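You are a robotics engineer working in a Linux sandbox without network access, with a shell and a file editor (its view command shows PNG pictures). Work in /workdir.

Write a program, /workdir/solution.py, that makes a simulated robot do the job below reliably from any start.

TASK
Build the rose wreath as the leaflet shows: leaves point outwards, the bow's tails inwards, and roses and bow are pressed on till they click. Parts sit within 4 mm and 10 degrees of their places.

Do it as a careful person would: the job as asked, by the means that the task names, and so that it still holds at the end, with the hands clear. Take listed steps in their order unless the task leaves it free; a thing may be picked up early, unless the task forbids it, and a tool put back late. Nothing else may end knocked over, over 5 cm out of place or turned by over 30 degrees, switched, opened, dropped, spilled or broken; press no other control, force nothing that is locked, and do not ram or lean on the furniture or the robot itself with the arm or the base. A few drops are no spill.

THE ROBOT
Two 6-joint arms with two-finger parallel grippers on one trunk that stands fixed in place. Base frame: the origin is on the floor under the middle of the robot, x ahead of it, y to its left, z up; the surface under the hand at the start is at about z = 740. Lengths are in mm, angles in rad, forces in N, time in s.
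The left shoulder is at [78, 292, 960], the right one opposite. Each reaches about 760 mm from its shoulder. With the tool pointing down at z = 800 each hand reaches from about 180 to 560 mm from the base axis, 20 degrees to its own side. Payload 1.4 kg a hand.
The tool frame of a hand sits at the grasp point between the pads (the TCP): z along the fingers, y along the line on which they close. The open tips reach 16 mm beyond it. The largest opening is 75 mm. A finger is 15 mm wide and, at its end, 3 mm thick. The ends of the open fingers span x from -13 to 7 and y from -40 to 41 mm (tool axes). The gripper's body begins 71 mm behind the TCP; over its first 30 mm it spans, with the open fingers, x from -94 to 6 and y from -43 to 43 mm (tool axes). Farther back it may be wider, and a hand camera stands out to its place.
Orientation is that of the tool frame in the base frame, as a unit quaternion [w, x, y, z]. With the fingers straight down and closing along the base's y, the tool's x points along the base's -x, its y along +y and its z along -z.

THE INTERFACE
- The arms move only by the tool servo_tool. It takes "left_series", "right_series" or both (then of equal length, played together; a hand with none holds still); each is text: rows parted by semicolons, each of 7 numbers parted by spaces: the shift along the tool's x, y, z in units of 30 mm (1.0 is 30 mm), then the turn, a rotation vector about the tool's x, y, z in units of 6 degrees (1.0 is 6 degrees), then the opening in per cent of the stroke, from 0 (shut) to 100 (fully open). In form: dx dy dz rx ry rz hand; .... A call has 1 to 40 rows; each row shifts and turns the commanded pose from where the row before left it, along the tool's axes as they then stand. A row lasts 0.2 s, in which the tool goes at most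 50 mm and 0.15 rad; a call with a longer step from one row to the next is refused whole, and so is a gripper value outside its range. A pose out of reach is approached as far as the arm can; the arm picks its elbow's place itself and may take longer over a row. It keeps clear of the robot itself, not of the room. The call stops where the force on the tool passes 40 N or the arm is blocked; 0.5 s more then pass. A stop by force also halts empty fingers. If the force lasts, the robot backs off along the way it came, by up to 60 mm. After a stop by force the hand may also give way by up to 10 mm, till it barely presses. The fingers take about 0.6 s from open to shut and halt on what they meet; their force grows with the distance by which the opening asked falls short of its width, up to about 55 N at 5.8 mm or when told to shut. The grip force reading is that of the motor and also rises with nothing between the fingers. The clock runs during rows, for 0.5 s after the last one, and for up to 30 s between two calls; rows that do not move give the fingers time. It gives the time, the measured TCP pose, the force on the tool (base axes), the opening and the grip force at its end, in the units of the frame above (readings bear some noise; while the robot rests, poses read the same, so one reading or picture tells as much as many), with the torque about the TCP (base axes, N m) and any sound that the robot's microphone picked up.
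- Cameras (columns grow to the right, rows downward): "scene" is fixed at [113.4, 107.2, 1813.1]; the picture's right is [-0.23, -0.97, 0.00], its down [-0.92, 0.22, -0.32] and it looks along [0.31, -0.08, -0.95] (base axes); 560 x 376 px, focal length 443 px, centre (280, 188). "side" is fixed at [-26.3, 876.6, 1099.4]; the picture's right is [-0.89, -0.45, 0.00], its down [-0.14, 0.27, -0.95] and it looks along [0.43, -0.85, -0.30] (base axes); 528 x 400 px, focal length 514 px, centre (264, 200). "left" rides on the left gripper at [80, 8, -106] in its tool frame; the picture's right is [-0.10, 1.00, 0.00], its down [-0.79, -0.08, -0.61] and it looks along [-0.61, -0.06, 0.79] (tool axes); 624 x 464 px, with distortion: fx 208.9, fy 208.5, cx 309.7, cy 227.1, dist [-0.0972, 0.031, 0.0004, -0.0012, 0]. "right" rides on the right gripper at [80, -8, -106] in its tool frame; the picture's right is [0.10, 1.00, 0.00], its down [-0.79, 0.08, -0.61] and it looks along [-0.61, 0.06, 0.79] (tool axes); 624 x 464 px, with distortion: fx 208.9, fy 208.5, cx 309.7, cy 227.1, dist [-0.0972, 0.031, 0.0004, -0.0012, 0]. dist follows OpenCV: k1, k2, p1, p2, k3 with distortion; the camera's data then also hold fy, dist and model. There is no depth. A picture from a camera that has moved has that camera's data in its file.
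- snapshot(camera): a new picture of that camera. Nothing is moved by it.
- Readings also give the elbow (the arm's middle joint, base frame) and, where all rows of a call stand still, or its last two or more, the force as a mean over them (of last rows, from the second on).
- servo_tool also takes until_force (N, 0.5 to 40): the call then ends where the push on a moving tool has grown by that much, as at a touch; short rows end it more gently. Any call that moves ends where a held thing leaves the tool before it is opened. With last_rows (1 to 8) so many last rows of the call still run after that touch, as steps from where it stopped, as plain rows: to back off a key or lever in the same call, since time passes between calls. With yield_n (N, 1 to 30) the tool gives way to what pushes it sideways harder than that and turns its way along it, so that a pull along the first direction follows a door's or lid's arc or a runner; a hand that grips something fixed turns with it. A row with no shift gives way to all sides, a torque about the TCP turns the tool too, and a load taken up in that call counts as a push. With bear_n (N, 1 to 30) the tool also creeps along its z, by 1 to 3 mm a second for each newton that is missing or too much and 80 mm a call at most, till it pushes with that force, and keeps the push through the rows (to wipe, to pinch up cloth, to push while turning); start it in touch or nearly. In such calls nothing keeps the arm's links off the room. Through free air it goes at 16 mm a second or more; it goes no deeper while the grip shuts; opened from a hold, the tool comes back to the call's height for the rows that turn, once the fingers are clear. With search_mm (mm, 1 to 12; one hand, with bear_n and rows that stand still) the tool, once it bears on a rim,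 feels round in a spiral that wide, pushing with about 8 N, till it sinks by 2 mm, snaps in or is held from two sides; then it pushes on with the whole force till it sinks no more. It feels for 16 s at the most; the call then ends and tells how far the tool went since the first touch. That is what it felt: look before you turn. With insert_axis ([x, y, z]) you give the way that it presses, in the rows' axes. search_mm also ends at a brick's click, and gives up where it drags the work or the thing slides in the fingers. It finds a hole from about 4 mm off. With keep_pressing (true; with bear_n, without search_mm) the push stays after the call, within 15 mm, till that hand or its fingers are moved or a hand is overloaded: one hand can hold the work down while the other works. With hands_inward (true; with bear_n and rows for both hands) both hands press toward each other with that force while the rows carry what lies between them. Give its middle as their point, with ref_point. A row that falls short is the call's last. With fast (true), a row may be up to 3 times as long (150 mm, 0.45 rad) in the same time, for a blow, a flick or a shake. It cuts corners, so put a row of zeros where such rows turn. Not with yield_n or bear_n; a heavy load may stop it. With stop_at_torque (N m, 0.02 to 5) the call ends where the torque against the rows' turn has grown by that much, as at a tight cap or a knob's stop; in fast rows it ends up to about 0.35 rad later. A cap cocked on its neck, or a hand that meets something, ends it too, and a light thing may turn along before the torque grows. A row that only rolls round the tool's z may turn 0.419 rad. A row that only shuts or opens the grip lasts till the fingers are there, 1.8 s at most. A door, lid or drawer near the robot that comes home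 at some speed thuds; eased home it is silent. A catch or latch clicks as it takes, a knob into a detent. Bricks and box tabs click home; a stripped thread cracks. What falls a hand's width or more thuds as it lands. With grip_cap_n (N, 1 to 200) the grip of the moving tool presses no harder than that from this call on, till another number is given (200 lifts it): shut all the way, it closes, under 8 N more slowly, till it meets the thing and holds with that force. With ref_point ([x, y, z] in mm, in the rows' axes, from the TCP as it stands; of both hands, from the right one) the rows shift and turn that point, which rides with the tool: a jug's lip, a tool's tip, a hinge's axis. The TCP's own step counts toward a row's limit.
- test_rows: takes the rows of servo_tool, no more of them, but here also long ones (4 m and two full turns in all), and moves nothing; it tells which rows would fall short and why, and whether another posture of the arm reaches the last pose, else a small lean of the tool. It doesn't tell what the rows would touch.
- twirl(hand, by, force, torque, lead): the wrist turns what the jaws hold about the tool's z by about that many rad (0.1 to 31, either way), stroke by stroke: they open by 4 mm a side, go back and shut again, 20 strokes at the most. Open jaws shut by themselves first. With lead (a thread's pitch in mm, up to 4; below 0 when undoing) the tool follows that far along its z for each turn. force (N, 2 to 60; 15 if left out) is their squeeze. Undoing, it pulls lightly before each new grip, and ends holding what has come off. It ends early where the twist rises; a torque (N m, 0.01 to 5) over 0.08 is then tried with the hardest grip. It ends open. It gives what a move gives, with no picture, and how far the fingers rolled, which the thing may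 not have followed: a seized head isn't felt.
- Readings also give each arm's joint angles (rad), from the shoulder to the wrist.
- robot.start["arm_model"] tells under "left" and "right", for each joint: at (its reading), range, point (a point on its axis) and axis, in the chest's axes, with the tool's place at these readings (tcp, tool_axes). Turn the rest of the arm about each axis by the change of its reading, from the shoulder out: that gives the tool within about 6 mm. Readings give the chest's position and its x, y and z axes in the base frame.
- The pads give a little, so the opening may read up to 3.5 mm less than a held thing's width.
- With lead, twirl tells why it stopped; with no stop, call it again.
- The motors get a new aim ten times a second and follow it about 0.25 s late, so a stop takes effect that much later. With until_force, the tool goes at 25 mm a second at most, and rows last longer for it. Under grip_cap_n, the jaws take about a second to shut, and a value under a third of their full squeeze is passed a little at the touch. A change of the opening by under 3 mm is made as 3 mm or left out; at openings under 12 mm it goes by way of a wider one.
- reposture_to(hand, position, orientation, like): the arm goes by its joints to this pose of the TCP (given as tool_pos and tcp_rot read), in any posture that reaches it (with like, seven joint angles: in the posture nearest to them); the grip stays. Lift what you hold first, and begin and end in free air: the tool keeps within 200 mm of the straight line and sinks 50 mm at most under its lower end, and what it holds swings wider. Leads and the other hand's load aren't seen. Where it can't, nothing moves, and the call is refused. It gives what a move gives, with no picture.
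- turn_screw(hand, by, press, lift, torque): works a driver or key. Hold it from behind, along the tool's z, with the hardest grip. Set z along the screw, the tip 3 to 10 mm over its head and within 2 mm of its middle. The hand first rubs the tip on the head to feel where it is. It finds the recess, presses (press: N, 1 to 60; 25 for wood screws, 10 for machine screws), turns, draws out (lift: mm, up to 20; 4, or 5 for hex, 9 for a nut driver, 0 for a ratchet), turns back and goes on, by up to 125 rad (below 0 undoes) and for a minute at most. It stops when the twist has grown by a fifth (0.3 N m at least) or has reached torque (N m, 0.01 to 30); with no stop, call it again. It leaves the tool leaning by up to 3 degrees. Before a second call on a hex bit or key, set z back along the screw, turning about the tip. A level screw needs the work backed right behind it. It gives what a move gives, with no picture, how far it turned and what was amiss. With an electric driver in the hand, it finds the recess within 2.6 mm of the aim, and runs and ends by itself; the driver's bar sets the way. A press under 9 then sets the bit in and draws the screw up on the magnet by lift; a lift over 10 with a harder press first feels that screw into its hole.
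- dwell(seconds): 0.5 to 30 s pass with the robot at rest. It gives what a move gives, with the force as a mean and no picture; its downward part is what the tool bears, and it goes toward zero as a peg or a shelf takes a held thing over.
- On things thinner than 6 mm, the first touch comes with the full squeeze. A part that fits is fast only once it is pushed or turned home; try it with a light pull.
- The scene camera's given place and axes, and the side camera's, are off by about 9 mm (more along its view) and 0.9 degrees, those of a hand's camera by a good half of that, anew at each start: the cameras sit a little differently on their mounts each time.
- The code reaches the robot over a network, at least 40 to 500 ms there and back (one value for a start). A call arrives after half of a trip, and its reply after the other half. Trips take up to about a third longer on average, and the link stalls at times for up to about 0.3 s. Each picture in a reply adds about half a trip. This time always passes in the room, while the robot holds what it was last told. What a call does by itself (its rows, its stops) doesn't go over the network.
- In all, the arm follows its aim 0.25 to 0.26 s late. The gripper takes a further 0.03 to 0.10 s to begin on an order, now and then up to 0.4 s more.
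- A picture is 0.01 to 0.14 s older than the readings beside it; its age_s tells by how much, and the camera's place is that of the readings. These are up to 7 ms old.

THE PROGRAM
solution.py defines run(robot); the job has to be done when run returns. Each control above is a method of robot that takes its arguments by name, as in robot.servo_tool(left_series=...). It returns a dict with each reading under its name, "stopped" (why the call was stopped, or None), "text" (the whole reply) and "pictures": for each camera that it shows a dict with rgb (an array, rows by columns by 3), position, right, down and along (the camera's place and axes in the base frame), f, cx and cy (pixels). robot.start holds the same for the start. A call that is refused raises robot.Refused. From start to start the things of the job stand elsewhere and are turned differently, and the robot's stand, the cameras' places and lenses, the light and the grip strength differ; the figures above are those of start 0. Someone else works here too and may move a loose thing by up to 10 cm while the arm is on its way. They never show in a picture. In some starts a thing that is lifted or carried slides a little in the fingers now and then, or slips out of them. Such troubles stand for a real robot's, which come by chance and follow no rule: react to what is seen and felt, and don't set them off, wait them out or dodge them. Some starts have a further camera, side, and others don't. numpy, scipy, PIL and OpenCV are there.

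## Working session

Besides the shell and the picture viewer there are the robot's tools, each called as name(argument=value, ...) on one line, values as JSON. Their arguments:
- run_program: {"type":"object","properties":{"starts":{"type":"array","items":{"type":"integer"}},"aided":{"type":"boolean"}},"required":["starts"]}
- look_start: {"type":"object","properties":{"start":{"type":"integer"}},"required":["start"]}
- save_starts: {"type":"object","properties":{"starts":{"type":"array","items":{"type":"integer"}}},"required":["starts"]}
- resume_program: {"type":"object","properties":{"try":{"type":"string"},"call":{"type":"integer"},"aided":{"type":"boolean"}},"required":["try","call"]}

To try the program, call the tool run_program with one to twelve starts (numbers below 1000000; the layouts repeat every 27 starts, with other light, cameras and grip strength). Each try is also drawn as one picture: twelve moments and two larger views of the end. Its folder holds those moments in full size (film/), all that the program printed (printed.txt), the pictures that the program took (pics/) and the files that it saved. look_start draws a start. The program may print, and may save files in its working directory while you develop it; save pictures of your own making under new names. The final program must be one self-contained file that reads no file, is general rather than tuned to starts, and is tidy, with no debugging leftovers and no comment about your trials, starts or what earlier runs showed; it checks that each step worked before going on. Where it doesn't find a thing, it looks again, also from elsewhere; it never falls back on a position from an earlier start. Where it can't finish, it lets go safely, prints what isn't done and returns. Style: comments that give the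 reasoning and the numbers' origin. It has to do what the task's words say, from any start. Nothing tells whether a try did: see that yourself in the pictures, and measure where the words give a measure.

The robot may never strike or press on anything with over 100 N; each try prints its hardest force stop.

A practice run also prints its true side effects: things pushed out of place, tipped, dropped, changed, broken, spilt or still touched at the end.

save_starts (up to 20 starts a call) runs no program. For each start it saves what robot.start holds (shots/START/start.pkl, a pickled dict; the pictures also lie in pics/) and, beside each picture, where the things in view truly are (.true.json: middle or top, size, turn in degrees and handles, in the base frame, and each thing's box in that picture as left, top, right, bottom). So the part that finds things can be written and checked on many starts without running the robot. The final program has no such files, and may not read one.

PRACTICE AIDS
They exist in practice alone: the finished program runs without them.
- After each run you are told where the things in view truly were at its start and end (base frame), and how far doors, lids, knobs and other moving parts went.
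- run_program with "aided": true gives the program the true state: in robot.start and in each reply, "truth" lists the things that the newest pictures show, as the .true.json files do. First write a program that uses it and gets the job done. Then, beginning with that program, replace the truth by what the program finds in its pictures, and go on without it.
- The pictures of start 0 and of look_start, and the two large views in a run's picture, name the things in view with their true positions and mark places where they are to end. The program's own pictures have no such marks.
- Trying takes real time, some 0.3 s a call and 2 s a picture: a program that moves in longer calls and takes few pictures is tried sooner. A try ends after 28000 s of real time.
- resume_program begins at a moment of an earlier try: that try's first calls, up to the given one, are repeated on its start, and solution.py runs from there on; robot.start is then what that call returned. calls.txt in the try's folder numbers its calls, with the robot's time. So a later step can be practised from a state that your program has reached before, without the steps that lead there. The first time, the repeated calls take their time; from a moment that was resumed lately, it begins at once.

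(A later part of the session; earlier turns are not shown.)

```bash
cd /workdir && cat src/c_vision.py src/d_shapes.py
```

```text
# ---------------------------------------------------------------- pictures

def ramp(x, zero, one):
    return np.clip((x - zero) / (one - zero), 0, 1)


def camera_pose(picture):
    axes = np.array([picture["right"], picture["down"], picture["along"]]).T
    return pose(Rotation.from_matrix(axes).as_matrix(), picture["position"])


def sample(image, pixels):
    """An image's values between its pixels."""
    flat = np.reshape(pixels, (-1, 2)).astype(np.float32)
    width = min(max(len(flat), 1), 4096)
    padded = np.resize(flat, (len(flat) // width + 1, width, 2))
    values = cv2.remap(image, padded, None, cv2.INTER_LINEAR, borderMode=cv2.BORDER_REPLICATE)
    return values.reshape(-1, *image.shape[2:])[:len(flat)].reshape(np.shape(pixels)[:-1] + image.shape[2:]).astype(np.float32)


class View:
    """One picture, the pose of its camera, and how much each pixel looks like each material."""

    def __init__(self, picture, T=None, wood=(0.19, -0.33), board=0.63):
        self.picture, self.rgb = picture, picture["rgb"]
        self.size = np.array(self.rgb.shape[1::-1])
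        self.focal = np.array([picture["f"], picture.get("fy", picture["f"])])
        self.centre = np.array([picture["cx"], picture["cy"]])
        self.dist = np.array(picture.get("dist", [0] * 5), float)
        self.T = camera_pose(picture) if T is None else T
        self.hidden = np.zeros(self.rgb.shape[:2], np.uint8)
        # Log colour ratios do not change with brightness; the bare table top sets their zero, which removes the cast.
        log = np.log(cv2.GaussianBlur(self.rgb.astype(np.float32), (0, 0), 0.6) + 5)
        red, blue, light = log[..., 0] - log[..., 1], log[..., 2] - log[..., 1], log[..., 1]
        table = (red > 0.04) & (red < 0.4) & (red - blue > 0.3) & (blue > -0.75) & (light > 4.2)
        self.wood = (np.median(red[table]), np.median(blue[table])) if table.mean() > 0.03 else wood
        self.tint = (np.dstack([red - self.wood[0], blue - self.wood[1], light]) * 4096).astype(np.int16)
        self.board = board  # how much bluer than the table a board is

    def like(self, names, pixels):
        """For each material named, how much these pixels look like it, from 0 to 1."""
        red, blue, light = np.moveaxis(sample(self.tint, pixels) / 4096, -1, 0)
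        rules = {
            "green": lambda: ramp(red + 0.45 * np.clip(blue, 0, 1), -0.12, -0.36),
            "orange": lambda: ramp(red, 0.15, 0.45) * ramp(blue, -0.1, -0.5),
            "red": lambda: ramp(red, 0.3, 0.7) * ramp(blue, -0.1, 0.15),
            "grey": lambda: ramp(blue, 0.12, 0.26) * ramp(np.abs(red + 0.2), 0.3, 0.17) * ramp(light, 3.3, 3.9),
            "white": lambda: rules["grey"]() * ramp(blue - red - self.board, -0.025, -0.07),
            "wood": lambda: ramp(np.hypot(red, blue), 0.22, 0.12),
            "brass": lambda: ramp(red - blue, -0.25, 0.3),
            # The rest only serve to find edges along a row of pixels.
            "black": lambda: -light,
            "dark": lambda: ramp(light - light.max(-1, keepdims=True), -0.25, -0.7),
            "any": lambda: np.stack([(blue - red) / 0.16, light / 0.9, red / 0.5], -1)}
        return [rules[name]() for name in names]

    def pixels(self, local):
        """Pixels of points given in the camera's own frame."""
        xy = local[..., :2] / np.maximum(local[..., 2:], 1.0)
        x, y = xy[..., 0], xy[..., 1]
        r2 = np.minimum(x * x + y * y, 6.0)
        k1, k2, p1, p2, _ = self.dist
        bent = xy * (1 + r2 * (k1 + k2 * r2))[..., None]
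        bent += np.stack([2 * p1 * x * y + p2 * (r2 + 2 * x * x), p1 * (r2 + 2 * y * y) + 2 * p2 * x * y], -1)
        return bent * self.focal + self.centre

    def project(self, points):
        return self.pixels((np.asarray(points, float) - self.T[:3, 3]) @ self.T[:3, :3])

    def rays(self, pixels):
        K = np.array([[self.focal[0], 0, self.centre[0]], [0, self.focal[1], self.centre[1]], [0, 0, 1]])
        xy = cv2.undistortPointsIter(np.reshape(pixels, (-1, 1, 2)).astype(float), K, self.dist, None, None,
                                     (cv2.TERM_CRITERIA_COUNT, 20, 0))[:, 0]
        return unit(np.c_[xy, np.ones(len(xy))] @ self.T[:3, :3].T)

    def on_plane(self, pixels, height):
        rays = self.rays(pixels)
        return self.T[:3, 3] + rays * ((height - self.T[2, 3]) / np.minimum(rays[:, 2:], -1e-3))

    def inside(self, pixels, border=2):
        return ((pixels > border) & (pixels < self.size - 1 - border)).all(-1)

    def shows(self, pixels, border=2):
        return self.inside(pixels, border) & (sample(self.hidden, pixels) == 0)

    def sees(self, points):
        """The pixels of points, and whether the picture shows them."""
        local = (np.asarray(points, np.float32) - self.T[:3, 3].astype(np.float32)) @ self.T[:3, :3].astype(np.float32)
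        pixels = self.pixels(local)
        return pixels, self.shows(pixels) & (local[..., 2] > 20)

    def behind(self, things):
        """A copy in which these shapes, each with its pose, count as hidden."""
        view, cover = copy.copy(self), np.zeros_like(self.hidden)
        for shape, T in things:
            shape.draw(self, T, cover, value=255)
        view.hidden = self.hidden | cv2.dilate(cover, cv2.getStructuringElement(cv2.MORPH_ELLIPSE, (5, 5)))
        return view


def thin(points, spacing):
    return points[np.unique(np.round(points / spacing), axis=0, return_index=True)[1]]


class Shape:
    """A rigid thing as triangle meshes, each of one material, from which its outline in any view follows."""

    def __init__(self, pieces, spacing=2.0):
        self.materials = sorted({material for material, _, _ in pieces})
        self.convex = len(pieces) == 1
        offsets = np.cumsum([0] + [len(points) for _, points, _ in pieces])
        self.vertices = np.vstack([points for _, points, _ in pieces]).astype(float)
        self.faces = np.vstack([np.array(faces) + offset for (_, _, faces), offset in zip(pieces, offsets)])
        self.face_material = np.concatenate([[self.materials.index(m)] * len(faces) for m, _, faces in pieces])
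        self.inlaid = np.isin(np.array(self.materials)[self.face_material], ["brass", "dark"])  # always seen on top
        corners = self.vertices[self.faces]
        self.middles = corners.mean(1)
        self.normals = unit(np.cross(corners[:, 1] - corners[:, 0], corners[:, 2] - corners[:, 0]))
        sides = {}
        for face, triangle in enumerate(self.faces):
            for a, b in zip(triangle, np.roll(triangle, 1)):
                sides.setdefault((min(a, b), max(a, b)), []).append(face)
        marks = []  # points along every edge that can be an outline: an open border or a fold
        for (a, b), faces in sides.items():
            if len(faces) == 1 or self.normals[faces[0]] @ self.normals[faces[1]] < 0.9999:
                count = max(1, round(np.linalg.norm(self.vertices[a] - self.vertices[b]) / spacing))
                marks += [(a, b, (i + 0.5) / count, faces[0], faces[-1]) for i in range(count)]
        a, b, share, first, second = (np.array(column) for column in zip(*marks))
        along = self.vertices[b] - self.vertices[a]
        self.abs = a, b, share  #DEV
        self.marks, self.mark_faces = self.vertices[a] + along * share[:, None], np.c_[first, second]
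        self.tangents = unit(along)
        self.lengths = np.linalg.norm(along, axis=1) / np.maximum(1, np.round(np.linalg.norm(along, axis=1) / spacing))
        self.middle = (self.vertices.min(0) + self.vertices.max(0)) / 2

    def surface(self):
        """Points about 1.5 mm apart all over the faces."""
        points = [self.vertices]
        for a, b, c in self.vertices[self.faces]:
            count = int(max(np.linalg.norm(b - a), np.linalg.norm(c - a))) + 1
            u, v = np.mgrid[:count + 1, :count + 1].reshape(2, -1, 1) / count
            points.append((a + u * (b - a) + v * (c - a))[(u + v)[:, 0] < 1.001])
        return thin(np.vstack(points), 1.5)

    def sparse(self):
        return thin(self.surface, 5.0)

    def draw(self, view, T, image, corner=(0, 0), scale=1.0, value=None):
        """Paint the shape, far faces first; a pixel gets its material's number, counted from 1."""
        local = apply(inv(view.T) @ T, self.vertices)
        pixels = np.clip((view.pixels(local) - corner) * scale * 16, -1e5, 1e5).round().astype(np.int32)[self.faces]
        depth = np.linalg.norm(local, axis=1)[self.faces].mean(1)
        order = np.argsort(self.inlaid * 1000.0 - depth)
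        for face in order[(local[:, 2] > 5)[self.faces[order]].all(1)]:
            cv2.fillConvexPoly(image, pixels[face], value or int(self.face_material[face]) + 1, cv2.LINE_8, 4)
        return image

    def outline(self, view, T):
        """Visible outline marks: their numbers, pixels, outward normals and materials."""
        to_camera = inv(view.T) @ T
        eye = inv(to_camera)[:3, 3]
        facing = (((eye - self.middles) * self.normals).sum(1) > 0)[self.mark_faces]
        chosen = np.flatnonzero((facing[:, 0] != facing[:, 1]) | (self.mark_faces[:, 0] == self.mark_faces[:, 1]))
        local = apply(to_camera, self.marks[chosen])
        pixels = view.pixels(local)
        seen = view.inside(pixels) & (local[:, 2] > 15)
        chosen, local, pixels = chosen[seen], local[seen], pixels[seen]
        if not len(chosen):
            return chosen, pixels, pixels, chosen
        faces = self.mark_faces[chosen, 0]
        tangents = self.tangents[chosen]
        along = unit(view.pixels(local + 0.1 * tangents @ to_camera[:3, :3].T) - pixels)
        normals = along[:, ::-1] * [1, -1]
        inward = unit(self.middles[faces] - self.marks[chosen]) @ to_camera[:3, :3].T
        normals *= -np.sign(((view.pixels(local + 0.1 * inward) - pixels) * normals).sum(1))[:, None]
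        materials = self.face_material[faces]
        if self.convex:
            return chosen, pixels, normals, materials
        corner, scale = pixels.min(0) - 4, 3.0
        image = self.draw(view, T, np.zeros(((pixels.max(0) + 4 - corner) * scale).astype(int)[::-1], np.uint8), corner, scale)
        inner, outer = (image[tuple(((pixels + step * normals - corner) * scale).round().astype(int).T[::-1])] for step in (-0.4, 1.0))
        seen = (inner == materials + 1) & (outer != inner)
        return chosen[seen], pixels[seen], normals[seen], materials[seen]


def find_edges(view, material, pixels, normals, reach):
    """Along each normal, the offset in pixels at which the material ends, and how clearly it does."""
    steps = np.arange(-reach - 3, reach + 3.01, 0.5)
    lines = pixels[:, None] + steps[:, None] * normals[:, None]
    values, = view.like(["any" if material == "white" else material], lines)  # white hardly differs from a board
    total = np.cumsum(np.concatenate([0 * values[:, :1], values], 1), 1)
    inner, outer = (total[:, 6:-7] - total[:, :-13]) / 6, (total[:, 13:] - total[:, 7:-6]) / 6
    drop = inner - outer if values.ndim == 2 else np.minimum(np.linalg.norm(inner - outer, axis=2), 1.2) * 0.8
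    best = np.argmax(drop * np.exp(-0.5 * (steps[6:-6] / reach) ** 2), 1)
    rows = np.arange(len(best))
    offset, clear = steps[6:-6][best], drop[rows, best]
    # The exact edge is where the colours just inside and just outside are mixed half and half.
    across = np.arange(-2.5, 2.51, 0.5)
    for _ in range(2):
        colours = sample(view.rgb, pixels[:, None] + (offset[:, None] + across)[..., None] * normals[:, None])
        inside, outside = colours[:, :3].mean(1), colours[:, -3:].mean(1)
        contrast = ((inside - outside) ** 2).sum(1)
        mix = ((colours - outside[:, None]) * (inside - outside)[:, None]).sum(2) / np.maximum(contrast, 1)[:, None]
        offset = offset + np.clip(np.clip(mix[:, 2:-2], -0.1, 1.1).sum(1) * 0.5 - 1.75, -1, 1)
    found = pixels + offset[:, None] * normals
    free = view.shows(found, 3) & view.shows(pixels)
    return offset, ramp(clear, 0.2, 0.55) * ramp(np.sqrt(contrast), 6, 25) * free, free


def match(view, shape, T, reach):
    """Compare a shape's outline with a picture.

    Gives for each mark its place, the gradient (pixels per mm) of its move along the normal, the offset to the
    edge found, that edge's clearness, the mark's length in pixels and whether nothing hides it."""
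    chosen, pixels, normals, materials = shape.outline(view, T)
    offsets, clear, free = np.zeros(len(chosen)), np.zeros(len(chosen)), np.zeros(len(chosen), bool)
    for number in np.unique(materials):
        own = materials == number
        offsets[own], clear[own], free[own] = find_edges(view, shape.materials[number], pixels[own], normals[own], reach)
    points = apply(T, shape.marks[chosen])
    moves = (view.project(points + 0.05 * np.eye(3)[:, None]) - pixels) / 0.05
    lengths = np.linalg.norm(np.einsum("kni,nk->ni", moves, shape.tangents[chosen] @ T[:3, :3].T), axis=1) * shape.lengths[chosen]
    shape.chosen = chosen  #DEV
    return points, (moves * normals).sum(2).T, offsets, clear, lengths, free


class Guess:
    """A shape's pose while it is being fitted, with the covariance of its move about a pivot away from the first guess."""

    def __init__(self, shape, T, spread, views=(), pivot=None, trust=None):
        self.shape, self.T, self.first, self.stiffness = shape, T, T, np.linalg.inv(spread)
        self.pivot = apply(T, shape.middle) if pivot is None else pivot
        self.views, self.trust = [copy.copy(view) for view in views], trust
        self.met, self.shown = np.zeros((2, len(views)))  # outline in each picture, in pixels: on an edge, and in all

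    @property
    def share(self):
        return self.met.sum() / max(self.shown.sum(), 10)


def fit(guesses, reaches, doubts=()):
    """Move shapes till their outlines lie on the edges in their pictures, which all have in the same order.

    With doubts, one covariance for each picture, the cameras move too.  Gives what the pictures tell of the moves."""
    cameras = [Guess(None, view.T, doubt, pivot=view.T[:3, 3]) for view, doubt in zip(guesses[0].views, doubts)]
    unknowns = guesses + cameras
    places = np.arange(6 * len(unknowns)).reshape(-1, 6)
    for reach in reaches:
        told, g = np.zeros((places.size, places.size)), np.zeros(places.size)
        for own, guess in zip(places, guesses):
            for number, view in enumerate(guess.views):
                points, moves, offsets, clear, lengths, free = match(view, guess.shape, guess.T, reach)
                lengths = np.minimum(lengths, 6) * (guess.trust(apply(inv(guess.T), points)) if guess.trust else 1)
                J, where = np.c_[moves, np.cross(points - guess.pivot, moves)], own
                if cameras:
                    J, where = np.c_[J, -moves, np.cross(moves, points - cameras[number].pivot)], np.r_[own, places[len(guesses) + number]]
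                # Marks within some 20 pixels of each other err alike, hence the small weight of one pixel's length.
                weights = 0.05 * lengths * clear / ((reach / 4) ** 2 + offsets ** 2)
                told[np.ix_(where, where)] += J.T @ (J * weights[:, None])
                g[where] += J.T @ (weights * offsets)
                guess.met[number], guess.shown[number] = lengths * clear @ np.exp(-0.5 * offsets ** 2), lengths @ free
        g += np.concatenate([each.stiffness @ twist(each.T, each.first, each.pivot) for each in unknowns])
        for each, move in zip(unknowns, np.linalg.solve(told + block_diag(*(each.stiffness for each in unknowns)), g)[places]):
            each.T = nudge(each.T, move, each.pivot)
        for guess in guesses:
            for view, camera in zip(guess.views, cameras):
                view.T = camera.T
    return told


def loose(shift, turn):
    """A covariance from the spreads of shift and turn, each one number or three."""
    return np.diag(np.r_[np.ones(3) * shift, np.ones(3) * turn] ** 2)
# ---------------------------------------------------------------- the things

def prism(material, *layers):
    """A closed mesh over convex polygons with equally many corners."""
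    n, points, faces = len(layers[0]), np.vstack(layers).astype(float), []
    top = len(points) - n
    for low in range(0, top, n):
        for i in range(n):
            a, b = low + i, low + (i + 1) % n
            faces += [[a, b, b + n], [a, b + n, a + n]]
    for i in range(1, n - 1):
        faces += [[0, i + 1, i], [top, top + i, top + i + 1]]
    faces = np.array(faces)
    outward = (np.cross(points[faces[:, 0]], points[faces[:, 1]]) * points[faces[:, 2]]).sum() > 0
    return material, points, faces if outward else faces[:, ::-1]


def at_height(points, z):
    return np.c_[np.array(points), np.full(len(points), z)]


def circle(radius, z, corners=12, middle=(0, 0)):
    angles = np.arange(corners) * 2 * np.pi / corners
    return at_height(np.c_[np.cos(angles), np.sin(angles)] * radius + middle, z)


def block(material, low, high):
    corners = [[low[0], low[1]], [high[0], low[1]], [high[0], high[1]], [low[0], high[1]]]
    return prism(material, at_height(corners, low[2]), at_height(corners, high[2]))


def polar(radius, degrees, ahead=0.0):
    return (rot_z(degrees * DEG) @ [radius, ahead, 0])[:2]


# All sizes were measured from close pictures of the parts.  An arc's frame is at the middle of the ring, on the
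# underside, with the arc across its x: the dovetail is at -45 degrees, the socket at +45.
RING_IN, RING_OUT, RING_MID, RING_TOP = 63.0, 97.2, 80.0, 13.6
PEG_TOP, SLOT_RADIUS, TAB = 21.6, 87.0, 11.3
PEGS = {"looped": [0.0], "plain": [-23.1, 23.1]}
SLOTS = {"looped": [-28.2, 28.2], "plain": [0.0]}
BOARD_HALF = np.array([130.2, 115.3])


def arc_pieces(kind):
    depth, pieces = 11.9, []
    rims = [[polar(np.sqrt(r * r - depth ** 2), 45, -depth)] + [polar(r, a) for a in (21.6, 8.6, -8.3, -21.2, -45)]
            for r in (RING_IN, RING_OUT)]
    for i in range(5):
        (near, far), ends = rims[0][i:i + 2], [np.arctan2(y, x) / DEG for x, y in rims[1][i:i + 2]]
        corners = [near] + [polar(RING_OUT, a) for a in np.linspace(*ends, 5)] + [far]
        pieces.append(prism("green", at_height(corners, 0), at_height(corners, RING_TOP)))

    def dovetail(chamfer, z):
        neck, head, length = 5.0 - chamfer, 8.5 - 1.5 * chamfer, 12.2 - chamfer
        return at_height([polar(RING_MID + u, -45, -v) for u, v in ((-neck, 0), (neck, 0), (head, length), (-head, length))], z)

    pieces.append(prism("green", dovetail(1, 0), dovetail(0, 1.5), dovetail(0, RING_TOP - 1.5), dovetail(1, RING_TOP)))
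    for side, radius, rim in ((-1, RING_IN, rims[0]), (1, RING_OUT, rims[1])):
        jaw = [polar(radius, 45), polar(RING_MID + side * 5.65, 45), polar(RING_MID + side * 9.55, 45, -depth), rim[0]]
        pieces.append(prism("green", at_height(jaw, 0), at_height(jaw, RING_TOP)))
    for angle in PEGS[kind]:
        layers = ((2.85, RING_TOP), (2.85, PEG_TOP - 1), (1.85, PEG_TOP))
        pieces.append(prism("brass", *(circle(r, z, 12, polar(RING_MID, angle)) for r, z in layers)))
    for angle in SLOTS[kind]:
        corners = [polar(SLOT_RADIUS + 1.75 * u, angle, 3.55 * v) for u, v in ((-1, -1), (1, -1), (1, 1), (-1, 1))]
        pieces.append(("dark", at_height(corners, RING_TOP + 0.02), [[0, 1, 2], [0, 2, 3]]))
    if kind == "looped":
        turn = np.linspace(-2.7, 2.7, 15)
        pieces.append(sheet("red", [at_height(np.c_[113 + 17 * np.cos(turn), 11.2 * np.sin(turn)], z) for z in (5, 12)]))
    return pieces


def sheet(material, grid):
    """An open mesh over a grid of points."""
    rows, columns = np.shape(grid)[:2]
    corners = [i * columns + j for i in range(rows - 1) for j in range(columns - 1)]
    faces = [face for a in corners for face in ([a, a + columns, a + columns + 1], [a, a + columns + 1, a + 1])]
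    return material, np.reshape(grid, (-1, 3)), faces


def leaf_pieces():
    """The frame is where the tab meets the collar, z up the stem and x towards the blades' tips."""
    pieces = [block("green", [-1.2, -2.95, -TAB], [1.2, 2.95, 0]), block("black", [-1.5, -3.45, 0], [1.5, 3.45, 8.5])]
    s = np.array([0, 0.08, 0.2, 0.34, 0.5, 0.66, 0.8, 0.92, 1])
    half = 9.39 * np.abs(np.sin(np.pi * s ** 0.85)) ** 0.83 + np.where(s == 0, 1.5, 0.15)
    rib = 7.49 + 27.25 * s - 16.24 * s * s + 1.59 * s * (1 - s) * (1 - 2 * s)
    blade = np.stack([np.c_[48.16 * s, k * half - 4 * s * (1 - s), rib + 0.14 * abs(k) * half] for k in (-1, 0, 1)], 1)
    blade = blade @ rot_z(0.32).T + [-1.07, 1.66, 0]
    return pieces + [sheet("green", blade * [1, side, 1]) for side in (-1, 1)]


def rose_pieces(colour):
    """The frame is at the mouth of the socket, z up through the flower."""
    profile = ((12.9, 7.6), (17.0, 15), (22.5, 19.3), (17.9, 27), (12.3, 30))
    return [prism("green", circle(13.1, 0, 20), circle(13.1, 7.6, 20)), prism(colour, *(circle(r, z, 20) for r, z in profile))]


def bow_pieces():
    """The frame is at the mouth of the socket, z up, the tails towards -x."""
    knot = [(-6.8, 8), (-9.7, 18), (-6.8, 27), (0, 28), (6.8, 27), (9.7, 18), (6.8, 8)]
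    loop = [(3, 16.8), (24.9, 8.4), (29.3, 11.1), (31.3, 16.5), (29.3, 22.7), (24.9, 25.8)]
    tail = [(-5.6, 2.9, 13.7, 4.6), (-18.4, 9.3, 13.6, 5.8), (-32.2, 16.2, 9.6, 7.3), (-46, 23, 13, 8.7)]
    pieces = [prism("red", circle(12.9, 0, 20), circle(12.9, 8, 20)), prism("red", *([[x, y, z] for x, z in knot] for y in (-7, 7)))]
    for side in (-1, 1):
        pieces.append(prism("red", *([[k * (3.4 + 0.276 * y), side * y, z] for y, z in loop] for k in (-1, 1))))
        pieces.append(sheet("red", [[[x + 0.42 * k * w, side * (y + 0.92 * k * w), z] for k in (-1, 1)] for x, y, z, w in tail]))
    return pieces


SHAPES = {"looped": Shape(arc_pieces("looped")), "plain": Shape(arc_pieces("plain")), "leaf": Shape(leaf_pieces(), 1.5),
          "orange": Shape(rose_pieces("orange")), "white": Shape(rose_pieces("white")), "bow": Shape(bow_pieces())}
BOARD = Shape([block("grey", [*-BOARD_HALF, 0], [*BOARD_HALF, BOARD_TOP - TABLE])], spacing=6)


def finger_piece(side):
    """One finger of a shut gripper in the tool frame: at each z its back, front, inner face and outer rib."""
    layers = ((12.8, -3.9, 6.6, 0.0, 2.8), (4, -13.2, 6.1, 0.1, 4.4), (-20, -34.3, 8.2, 1.3, 8.1),
              (-45, -56.2, 6.4, 2.8, 21.0), (-63.7, -94.4, 9.1, 3.1, 24.1))
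    return prism("black", *(at_height(np.array([[back, inner], [front, inner], [front, outer], [back, inner + 2]]) * [1, side], z)
                            for z, back, front, inner, outer in layers))


def fingers(width):
    return [(material, points + [0, side * width / 2, 0], faces)
            for side in (-1, 1) for material, points, faces in [finger_piece(side)]]


@functools.lru_cache(maxsize=8)
def hand_shape(width):
    """What a hand hides in a picture: the fingers, the rail and the body."""
    half = max(50, width / 2 + 27)
    return Shape(fingers(width) + [block("black", [-95, -half, -85], [10, half, -57]),
                                   block("black", [-80, -35, -200], [-10, 35, -85])], spacing=50)
```

```bash
cd /workdir && cat src/e_calib.py src/f_space.py src/g_grasps.py
```

```text
# ---------------------------------------------------------------- calibration

def find_board(view, low, high, turns, cell=3.0):
    """The place and turn, within bounds, at which a board best covers the grey in a picture."""
    reach = 190
    xs, ys = np.meshgrid(*(np.arange(a - reach, b + reach, cell) for a, b in zip(low, high)), indexing="ij")
    points = np.dstack([xs, ys, np.full(xs.shape, BOARD_TOP - 2)])
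    pixels, seen = view.sees(points)
    grey, wood = view.like(["grey", "wood"], pixels)
    signed = ((grey - wood) * seen).astype(np.float32)
    span = np.arange(-reach, reach, cell)
    u, v = np.meshgrid(span, span, indexing="ij")
    best = (-np.inf,)
    for turn in turns:
        out = (np.abs(np.dstack([u, v]) @ rot_z(turn)[:2, :2]) - BOARD_HALF).max(2)
        kernel = np.where(np.abs(out) < 24, -np.sign(out), 0.2 * (out < 0)).astype(np.float32)
        score = cv2.matchTemplate(signed, kernel, cv2.TM_CCORR) / np.abs(kernel).sum()
        i, j = np.unravel_index(score.argmax(), score.shape)
        best = max(best, (score[i, j], low[0] + i * cell, low[1] + j * cell, turn))
    return best[0], np.array(best[1:])


def lying(place, z=TABLE):
    return pose(rot_z(place[2]), [place[0], place[1], z])


class Calibration:
    """Learns the arms' errors, and the places of the two boards, from every picture that shows a board's edges."""

    NOISE = loose(0.25, 0.0012)  # of one camera pose, beyond what the errors of Arm explain

    def __init__(self, arms, boards):
        self.arms, self.boards, self.first = arms, np.array(boards), np.array(boards)
        self.sights, self.seats = [], []

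    def add(self, view, board, T, H, noise=0.0):
        """Note that a picture shows a board (or, with None, something lying flat) at the pose T."""
        weight = H @ np.linalg.inv(np.eye(6) + (self.NOISE + noise) @ H)
        self.sights.append((self.arms.index(view.arm), view.q, view.slack, board, inv(view.T) @ T, weight))

    def glance(self, view):
        """A rough sight of each board, which can be had while the errors are still several degrees."""
        for board, place in enumerate(self.boards):
            score, found = find_board(view, place[:2] - 66, place[:2] + 66, place[2] + np.arange(-9, 10, 1.5) * DEG)
            if score > 0.2:
                T = lying(found)
                H = self.information(view, T)
                M = freedoms(T, view.T[:3, 3])
                self.add(view, board, T, H, M @ loose([3, 3, 25], [0.1, 0.1, 0.02]) @ M.T)

    def information(self, view, T):
        points, moves, _, _, lengths, free = match(view, BOARD, T, 2)
        J = np.c_[moves, np.cross(points - view.T[:3, 3], moves)]
        return J.T @ (J * (0.01 * np.minimum(lengths, 6) * free)[:, None])

    def measure(self, view, reaches=(5, 3, 2)):
        for board, place in enumerate(self.boards):
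            # A board's side is too dark to tell from its shadow: only the top's edges are trusted.
            guess = Guess(BOARD, lying(place), loose(reaches[0], 0.004 * reaches[0]), [view], view.T[:3, 3], lambda points: points[:, 2] > 13.5)
            H = fit([guess], reaches)
            if guess.share > 0.35 and guess.met[0] > 60:
                self.add(view, board, guess.T, H)

    def measure_fingers(self, arm, views):
        """Where the camera sits on the hand, from the outline of the open fingers."""
        bare = [View(view.picture, arm.eye) for view in views]
        guess = Guess(Shape(fingers(views[0].width)), np.eye(4), loose(4, 0.008), bare, arm.eye[:3, 3], lambda points: points[:, 2] > -48)
        H = fit([guess], (12, 8, 5, 3, 2, 2))
        if guess.share > 0.5:
            weight = H @ np.linalg.inv(np.eye(6) + loose(0.15, 0.001) @ H)
            self.seats.append((self.arms.index(arm), inv(guess.T) @ arm.eye, weight))

    def solve(self, rounds=2):
        """Robust least squares over both arms' errors and the boards' places."""
        usual = np.r_[Arm.USUAL, Arm.USUAL, self.first.ravel()]
        spread = np.r_[Arm.SPREAD, Arm.SPREAD, [20, 20, 0.05] * 2]
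        for _ in range(rounds):
            x = np.r_[self.arms[0].errors, self.arms[1].errors, self.boards.ravel()]
            H, g = np.diag(spread ** -2.0), (usual - x) / spread ** 2
            self.misses = []  #DEV
            for number, q, slack, board, seen, weight in self.sights:
                camera, moves = self.arms[number].camera(q, slack)
                T = lying(self.boards[board])
                miss = twist(camera @ seen, T, camera[:3, 3])
                J = np.zeros((6, len(x)))
                J[:, 30 * number:30 * number + 30] = moves
                J[:, 60 + 3 * board:63 + 3 * board] = -freedoms(T, camera[:3, 3])[:, [0, 1, 5]]
                self.misses.append(miss @ weight @ miss)  #DEV
                weight = weight / (1 + miss @ weight @ miss / 12)
                H, g = H + J.T @ weight @ J, g + J.T @ weight @ miss
            for number, eye, weight in self.seats:
                now, own = self.arms[number].eye, slice(30 * number + 24, 30 * number + 30)
                J = freedoms(now, now[:3, 3])
                H[own, own] += J.T @ weight @ J
                g[own] += J.T @ weight @ twist(now, eye, now[:3, 3])
            x = x + np.linalg.solve(H, g)
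            self.arms[0].errors, self.arms[1].errors, self.boards = x[:30], x[30:60], x[60:].reshape(2, 3)

    def place(self, view):
        view.T = view.arm.camera(view.q, view.slack)[0]
        view.hidden[:] = 0
        view.hidden = view.behind([(hand_shape(round(view.width)), view.T @ inv(view.arm.eye))]).hidden

    def start(self, views):
        for arm in self.arms:
            self.measure_fingers(arm, [view for view in views if view.arm is arm][:4])
        self.solve()
        for view in views:
            self.place(view)
        for reaches in (None, None, (16, 12, 8, 5), (8, 5, 3, 2), (3, 2, 2)):
            self.sights = []
            for view in views:
                if reaches:
                    self.measure(view, reaches)
                else:
                    self.glance(view)
            self.solve(6)
            for view in views:
                self.place(view)
# ---------------------------------------------------------------- room to move

def stack(R, p):
    """Poses from stacks of rotations and places."""
    T = np.zeros(np.broadcast_shapes(np.shape(R)[:-2], np.shape(p)[:-1]) + (4, 4))
    T[..., :3, :3], T[..., :3, 3], T[..., 3, 3] = R, p, 1
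    return T


def spread_out(T, points):
    """The same points carried by each pose of a stack."""
    return points.astype(np.float32) @ T[:, :3, :3].transpose(0, 2, 1).astype(np.float32) + T[:, None, :3, 3].astype(np.float32)


def grid(*axes):
    return np.stack(np.meshgrid(*axes, indexing="ij"), -1).reshape(-1, len(axes))


def finger_back(z):
    """The tool's x at a finger's sloping back; its straight front is at 7 and its end at z = 16."""
    return np.interp(z, [-64, -45, -20, 4, 16], [-94.5, -56.5, -34.5, -13.5, -7])


def finger_points(depths, spacing):
    """Points on both faces of both fingers of a shut gripper."""
    return np.array([[x, side * y, z] for z in depths for side in (-1, 1)
                     for x in np.linspace(finger_back(z), 7, int((7 - finger_back(z)) / spacing) + 2)
                     for y in (0.01, np.interp(z, [-64, -45, -20, 4, 16], [24, 21, 8, 4.5, 3]))])


TIPS = finger_points((16, 12, 7, 1, -5, -11), 5)
PLATES = finger_points((-21, -33, -45, -55, -64), 14)
BODY = np.vstack([grid(np.linspace(-94, 6, 8), np.linspace(-45, 45, 7), [-72]),  # the rail
                  *(circle(radius, z, 14, (-44, 0)) for radius, z in ((45, -95), (32, -115), (50, -138), (62, -160), (62, -195))),
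                  grid(np.linspace(0, 70, 6), [0], [-111]),  # the camera's rod, and its cube of 24 mm
                  grid([-12, 12], [-20, 0, 20], [-12, 12]) @ rot_y(-0.66).T + [87.3, 0, -115.5]])
# Balls that hold a hand, for keeping the two arms apart: x, y, z and radius.
BALLS = np.array([[0, 0, 0, 42], [-25, 0, -42, 62], [-44, 0, -85, 70], [-44, 0, -166, 75], [35, 0, -111, 25], [87, 0, -115, 28]])


def arm_balls(arm, q):
    tool, joints, _ = arm.kin.chain(q)
    joints[1:4] -= np.outer((joints[1:4] - joints[0]) @ rot_z(q[0])[:, 1], rot_z(q[0])[:, 1])
    links = np.vstack([np.linspace(joints[i], joints[i + 1], 5) for i in (1, 2)])
    return np.vstack([apply(tool, BALLS[:, :3]), links]), np.r_[BALLS[:, 3], np.full(len(links), 50)]


def apart(first, second):
    """The gap between two sets of balls."""
    return (np.linalg.norm(first[0][:, None] - second[0], axis=2) - first[1][:, None] - second[1]).min()


class Heights:
    """The height of whatever stands on each spot of the table."""

    CELL, CORNER, SIZE = 2.0, np.array([60.0, -820.0]), np.array([450, 820])

    def __init__(self, top=None):
        self.top = np.full(self.SIZE, TABLE, np.float32) if top is None else top
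        self.grown = {}

    def cells(self, points):
        return tuple(np.clip(((points[..., i] - self.CORNER[i]) / self.CELL + 0.5).astype(int), 0, self.SIZE[i] - 1) for i in (0, 1))

    def including(self, things):
        top = self.top.copy()
        for shape, T in things:
            points = apply(T, shape.surface)
            np.maximum.at(top, self.cells(points), points[:, 2])
        return Heights(top)

    def under(self, points, radius=0):
        """The greatest height within a radius of each point."""
        size = 2 * round(radius / self.CELL) + 1
        if size not in self.grown:
            self.grown[size] = cv2.dilate(self.top, cv2.getStructuringElement(cv2.MORPH_ELLIPSE, (size, size)))
        return self.grown[size][self.cells(points)]

    def clears(self, T, points, beside, above, widths=None):
        """For each pose, whether these points keep their distances; widths opens points on the fingers."""
        world = spread_out(T, points)
        if widths is not None:
            world += np.sign(points[:, 1:2]).astype(np.float32) * (T[:, None, :3, 1] * np.reshape(widths, (-1, 1, 1)) / 2).astype(np.float32)
        return (world[..., 2] - self.under(world, beside)).min(1, initial=np.inf) > above

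    def free(self, T, widths, beside=0, above=0):
        """For each tool pose, whether the hand touches nothing; the distances add to the least ones."""
        widths, free = np.broadcast_to(widths, len(T)), np.ones(len(T), bool)
        for points, side, top, opens in ((TIPS, 2, 1, True), (BODY, 8, 4, False), (PLATES, 8, 3, True)):
            free[free] = self.clears(T[free], points, side + beside, top + above, widths[free] if opens else None)
        return free
# ---------------------------------------------------------------- grasps

ROSES = ("orange", "white")
APPROACH = 38.0  # the straight run along the fingers before a grasp and after a release


def grips(kind):
    """Pairs of faces that the fingers can close on: middle, direction, width, cost, and whether the part can be fitted so."""
    across = [rot_z(angle)[:, 0] for angle in np.arange(0, 180, 15) * DEG]
    if kind in ROSES:
        return [([0, 0, 20], [1, 0, 0], 44, 0, True), ([0, 0, 4], [1, 0, 0], 26, 0.8, False)]
    if kind == "leaf":
        return [([24, 0, 17.3], [0, 1, 0], 37.2, 0, True), ([0, 0, 0], [0, 1, 0], 6.9, 1.5, False), ([0, 0, -4], [1, 0, 0], 3, 2, False)] + \
               [([25, 12 * side, 18], unit(np.array([-0.25, -0.2 * side, 1])), 3, 2, False) for side in (-1, 1)]
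    if kind == "bow":
        return [([0, 0, 20], [1, 0, 0], 19, 0.2, True), ([0, 0, 18], [0, 1, 0], 62.6, 0, True)] + \
               [([0, 0, 4], way, 26, 1.5, False) for way in across[::2]]
    return [([*polar(RING_MID, angle), 9.5], rot_z(angle * DEG)[:, 0], 34.6, abs(angle) / 30, True) for angle in (0, -15, 15, -29, 29)] + \
           [([*polar(RING_MID, angle), 18.5], way, 5.7, 2.5, False) for angle in PEGS[kind] for way in across]


class Grasps:
    """All the ways to hold one kind of part, as tool poses in the part's frame."""

    DEPTHS = {5: 0.0, 8: 0.05, 11: 0.25, 13: 0.6}  # the tool's z at the contact, and the cost of so little overlap
    # A grasp may be askew, for a part that is hard to reach: the part then lines up as the fingers close.
    SKEWS = [np.zeros(3)] + [rot_y(way) @ [angle * DEG, 0, 0] for angle in (12, 24) for way in np.arange(0, 360, 60) * DEG]

    def __init__(self, kind):
        self.points = thin(SHAPES[kind].surface, 2.5).astype(np.float32)
        # A rose is the same at every turn about its axis.
        self.turns = np.array([pose(rot_z(angle * DEG)) for angle in range(0, 360, 15 if kind in ROSES else 360)])
        rounds = np.array([rot_y(angle) @ rot_z(flip) for angle in np.arange(0, 360, 7.5) * DEG for flip in (0, np.pi)])
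        columns = []
        for middle, way, width, cost, fits in grips(kind):
            frame = Rotation.align_vectors([way], [[0, 1, 0]])[0].as_matrix()
            for depth, shallow in self.DEPTHS.items():
                straight = stack(frame @ rounds, middle) @ pose(None, [0, 0, -depth])
                for skew in self.SKEWS[:1 if cost > 2 else None]:
                    angle = np.linalg.norm(skew)
                    tools = stack(frame @ rot(skew) @ rounds, middle) @ pose(None, [0, 0, -depth])
                    numbers = width, cost + shallow + angle / (8 * DEG), fits and angle < 0.3
                    columns.append((tools.astype(np.float32), straight.astype(np.float32), *(np.full(len(rounds), x) for x in numbers)))
        self.tools, self.held, self.widths, self.costs, self.fits = (np.concatenate(column) for column in zip(*columns))
        self.needs = np.full(len(self.tools), -1.0)

    def span(self, tools, beside):
        """How far from the middle the part reaches between the fingers; endless if it meets the body."""
        local = (self.points - tools[:, None, :3, 3]) @ tools[:, :3, :3]
        x, y, z = np.moveaxis(local, -1, 0)
        between_fingers = (z < 16 + beside) & (x < 7 + beside) & (x > finger_back(z) - beside)
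        return np.where(z.min(1) < -55, np.inf, (np.abs(y) * between_fingers).max(1))

    def opening(self, chosen):
        """The opening that each grasp needs; endless where the fingers would close on something else."""
        unknown = np.unique(chosen[self.needs[chosen] < 0])
        for some in np.array_split(unknown, len(unknown) // 200 + 1):
            wide = 2 * self.span(self.tools[some], 3.0)
            sound = (2 * self.span(self.held[some], 0.5) < self.widths[some] + 4) & (wide < 67)
            self.needs[some] = np.where(sound, np.minimum(wide + 14, 75), np.inf)
        return self.needs[chosen]


grasps_of = functools.lru_cache(Grasps)


def rate(arm, T, opening, width, heights, least=-0.04):
    """The cost of coming to each tool pose along the fingers and working them there; endless if that cannot be done."""
    opening, width = np.broadcast_to(opening, len(T)), np.broadcast_to(width, len(T))
    back = [T @ pose(None, [0, 0, -APPROACH * share]) for share in (0.3, 0.65, 1)]
    room = np.minimum(arm.room(T), arm.room(back[-1]))
    good = (room > least) & np.isfinite(opening)
    for poses, widths in ((T, opening), (T, width), *((poses, opening) for poses in back)):
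        good[good] = heights.free(poses[good], widths[good])
    roomy = good.copy()
    roomy[good] = heights.free(T[good], opening[good], beside=4) & heights.free(back[0][good], opening[good], 4, 3)
    # The joints' jitter grows as the arm nears a stop or stretches out.
    return np.where(good, 5 * np.maximum(0.2 - room, 0) + 2 * (1 + T[:, 2, 2]) + 0.8 * ~roomy, np.inf)


def takes(arm, kind, P, heights, chosen, least=-0.04, tools=None):
    """For some grasps of a part at the pose P: the least cost over the part's turns, and the tool pose that has it."""
    grasps = grasps_of(kind)
    T = (P @ grasps.turns[:, None] @ (grasps.tools if tools is None else tools)[chosen]).reshape(-1, 4, 4)
    numbers, costs = np.tile(chosen, len(grasps.turns)), np.full(len(T), np.inf)
    likely = np.flatnonzero(T[:, 2, 2] < -0.5)
    likely = likely[arm.room(T[likely]) > least] if len(likely) else likely
    for some in np.array_split(likely, len(likely) // 1500 + 1):
        if len(some):
            costs[some] = rate(arm, T[some], grasps.opening(numbers[some]), grasps.widths[numbers[some]], heights, least)
    costs, own = costs.reshape(len(grasps.turns), -1), np.arange(len(chosen))
    return costs.min(0), T.reshape(len(grasps.turns), -1, 4, 4)[costs.argmin(0), own]
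```

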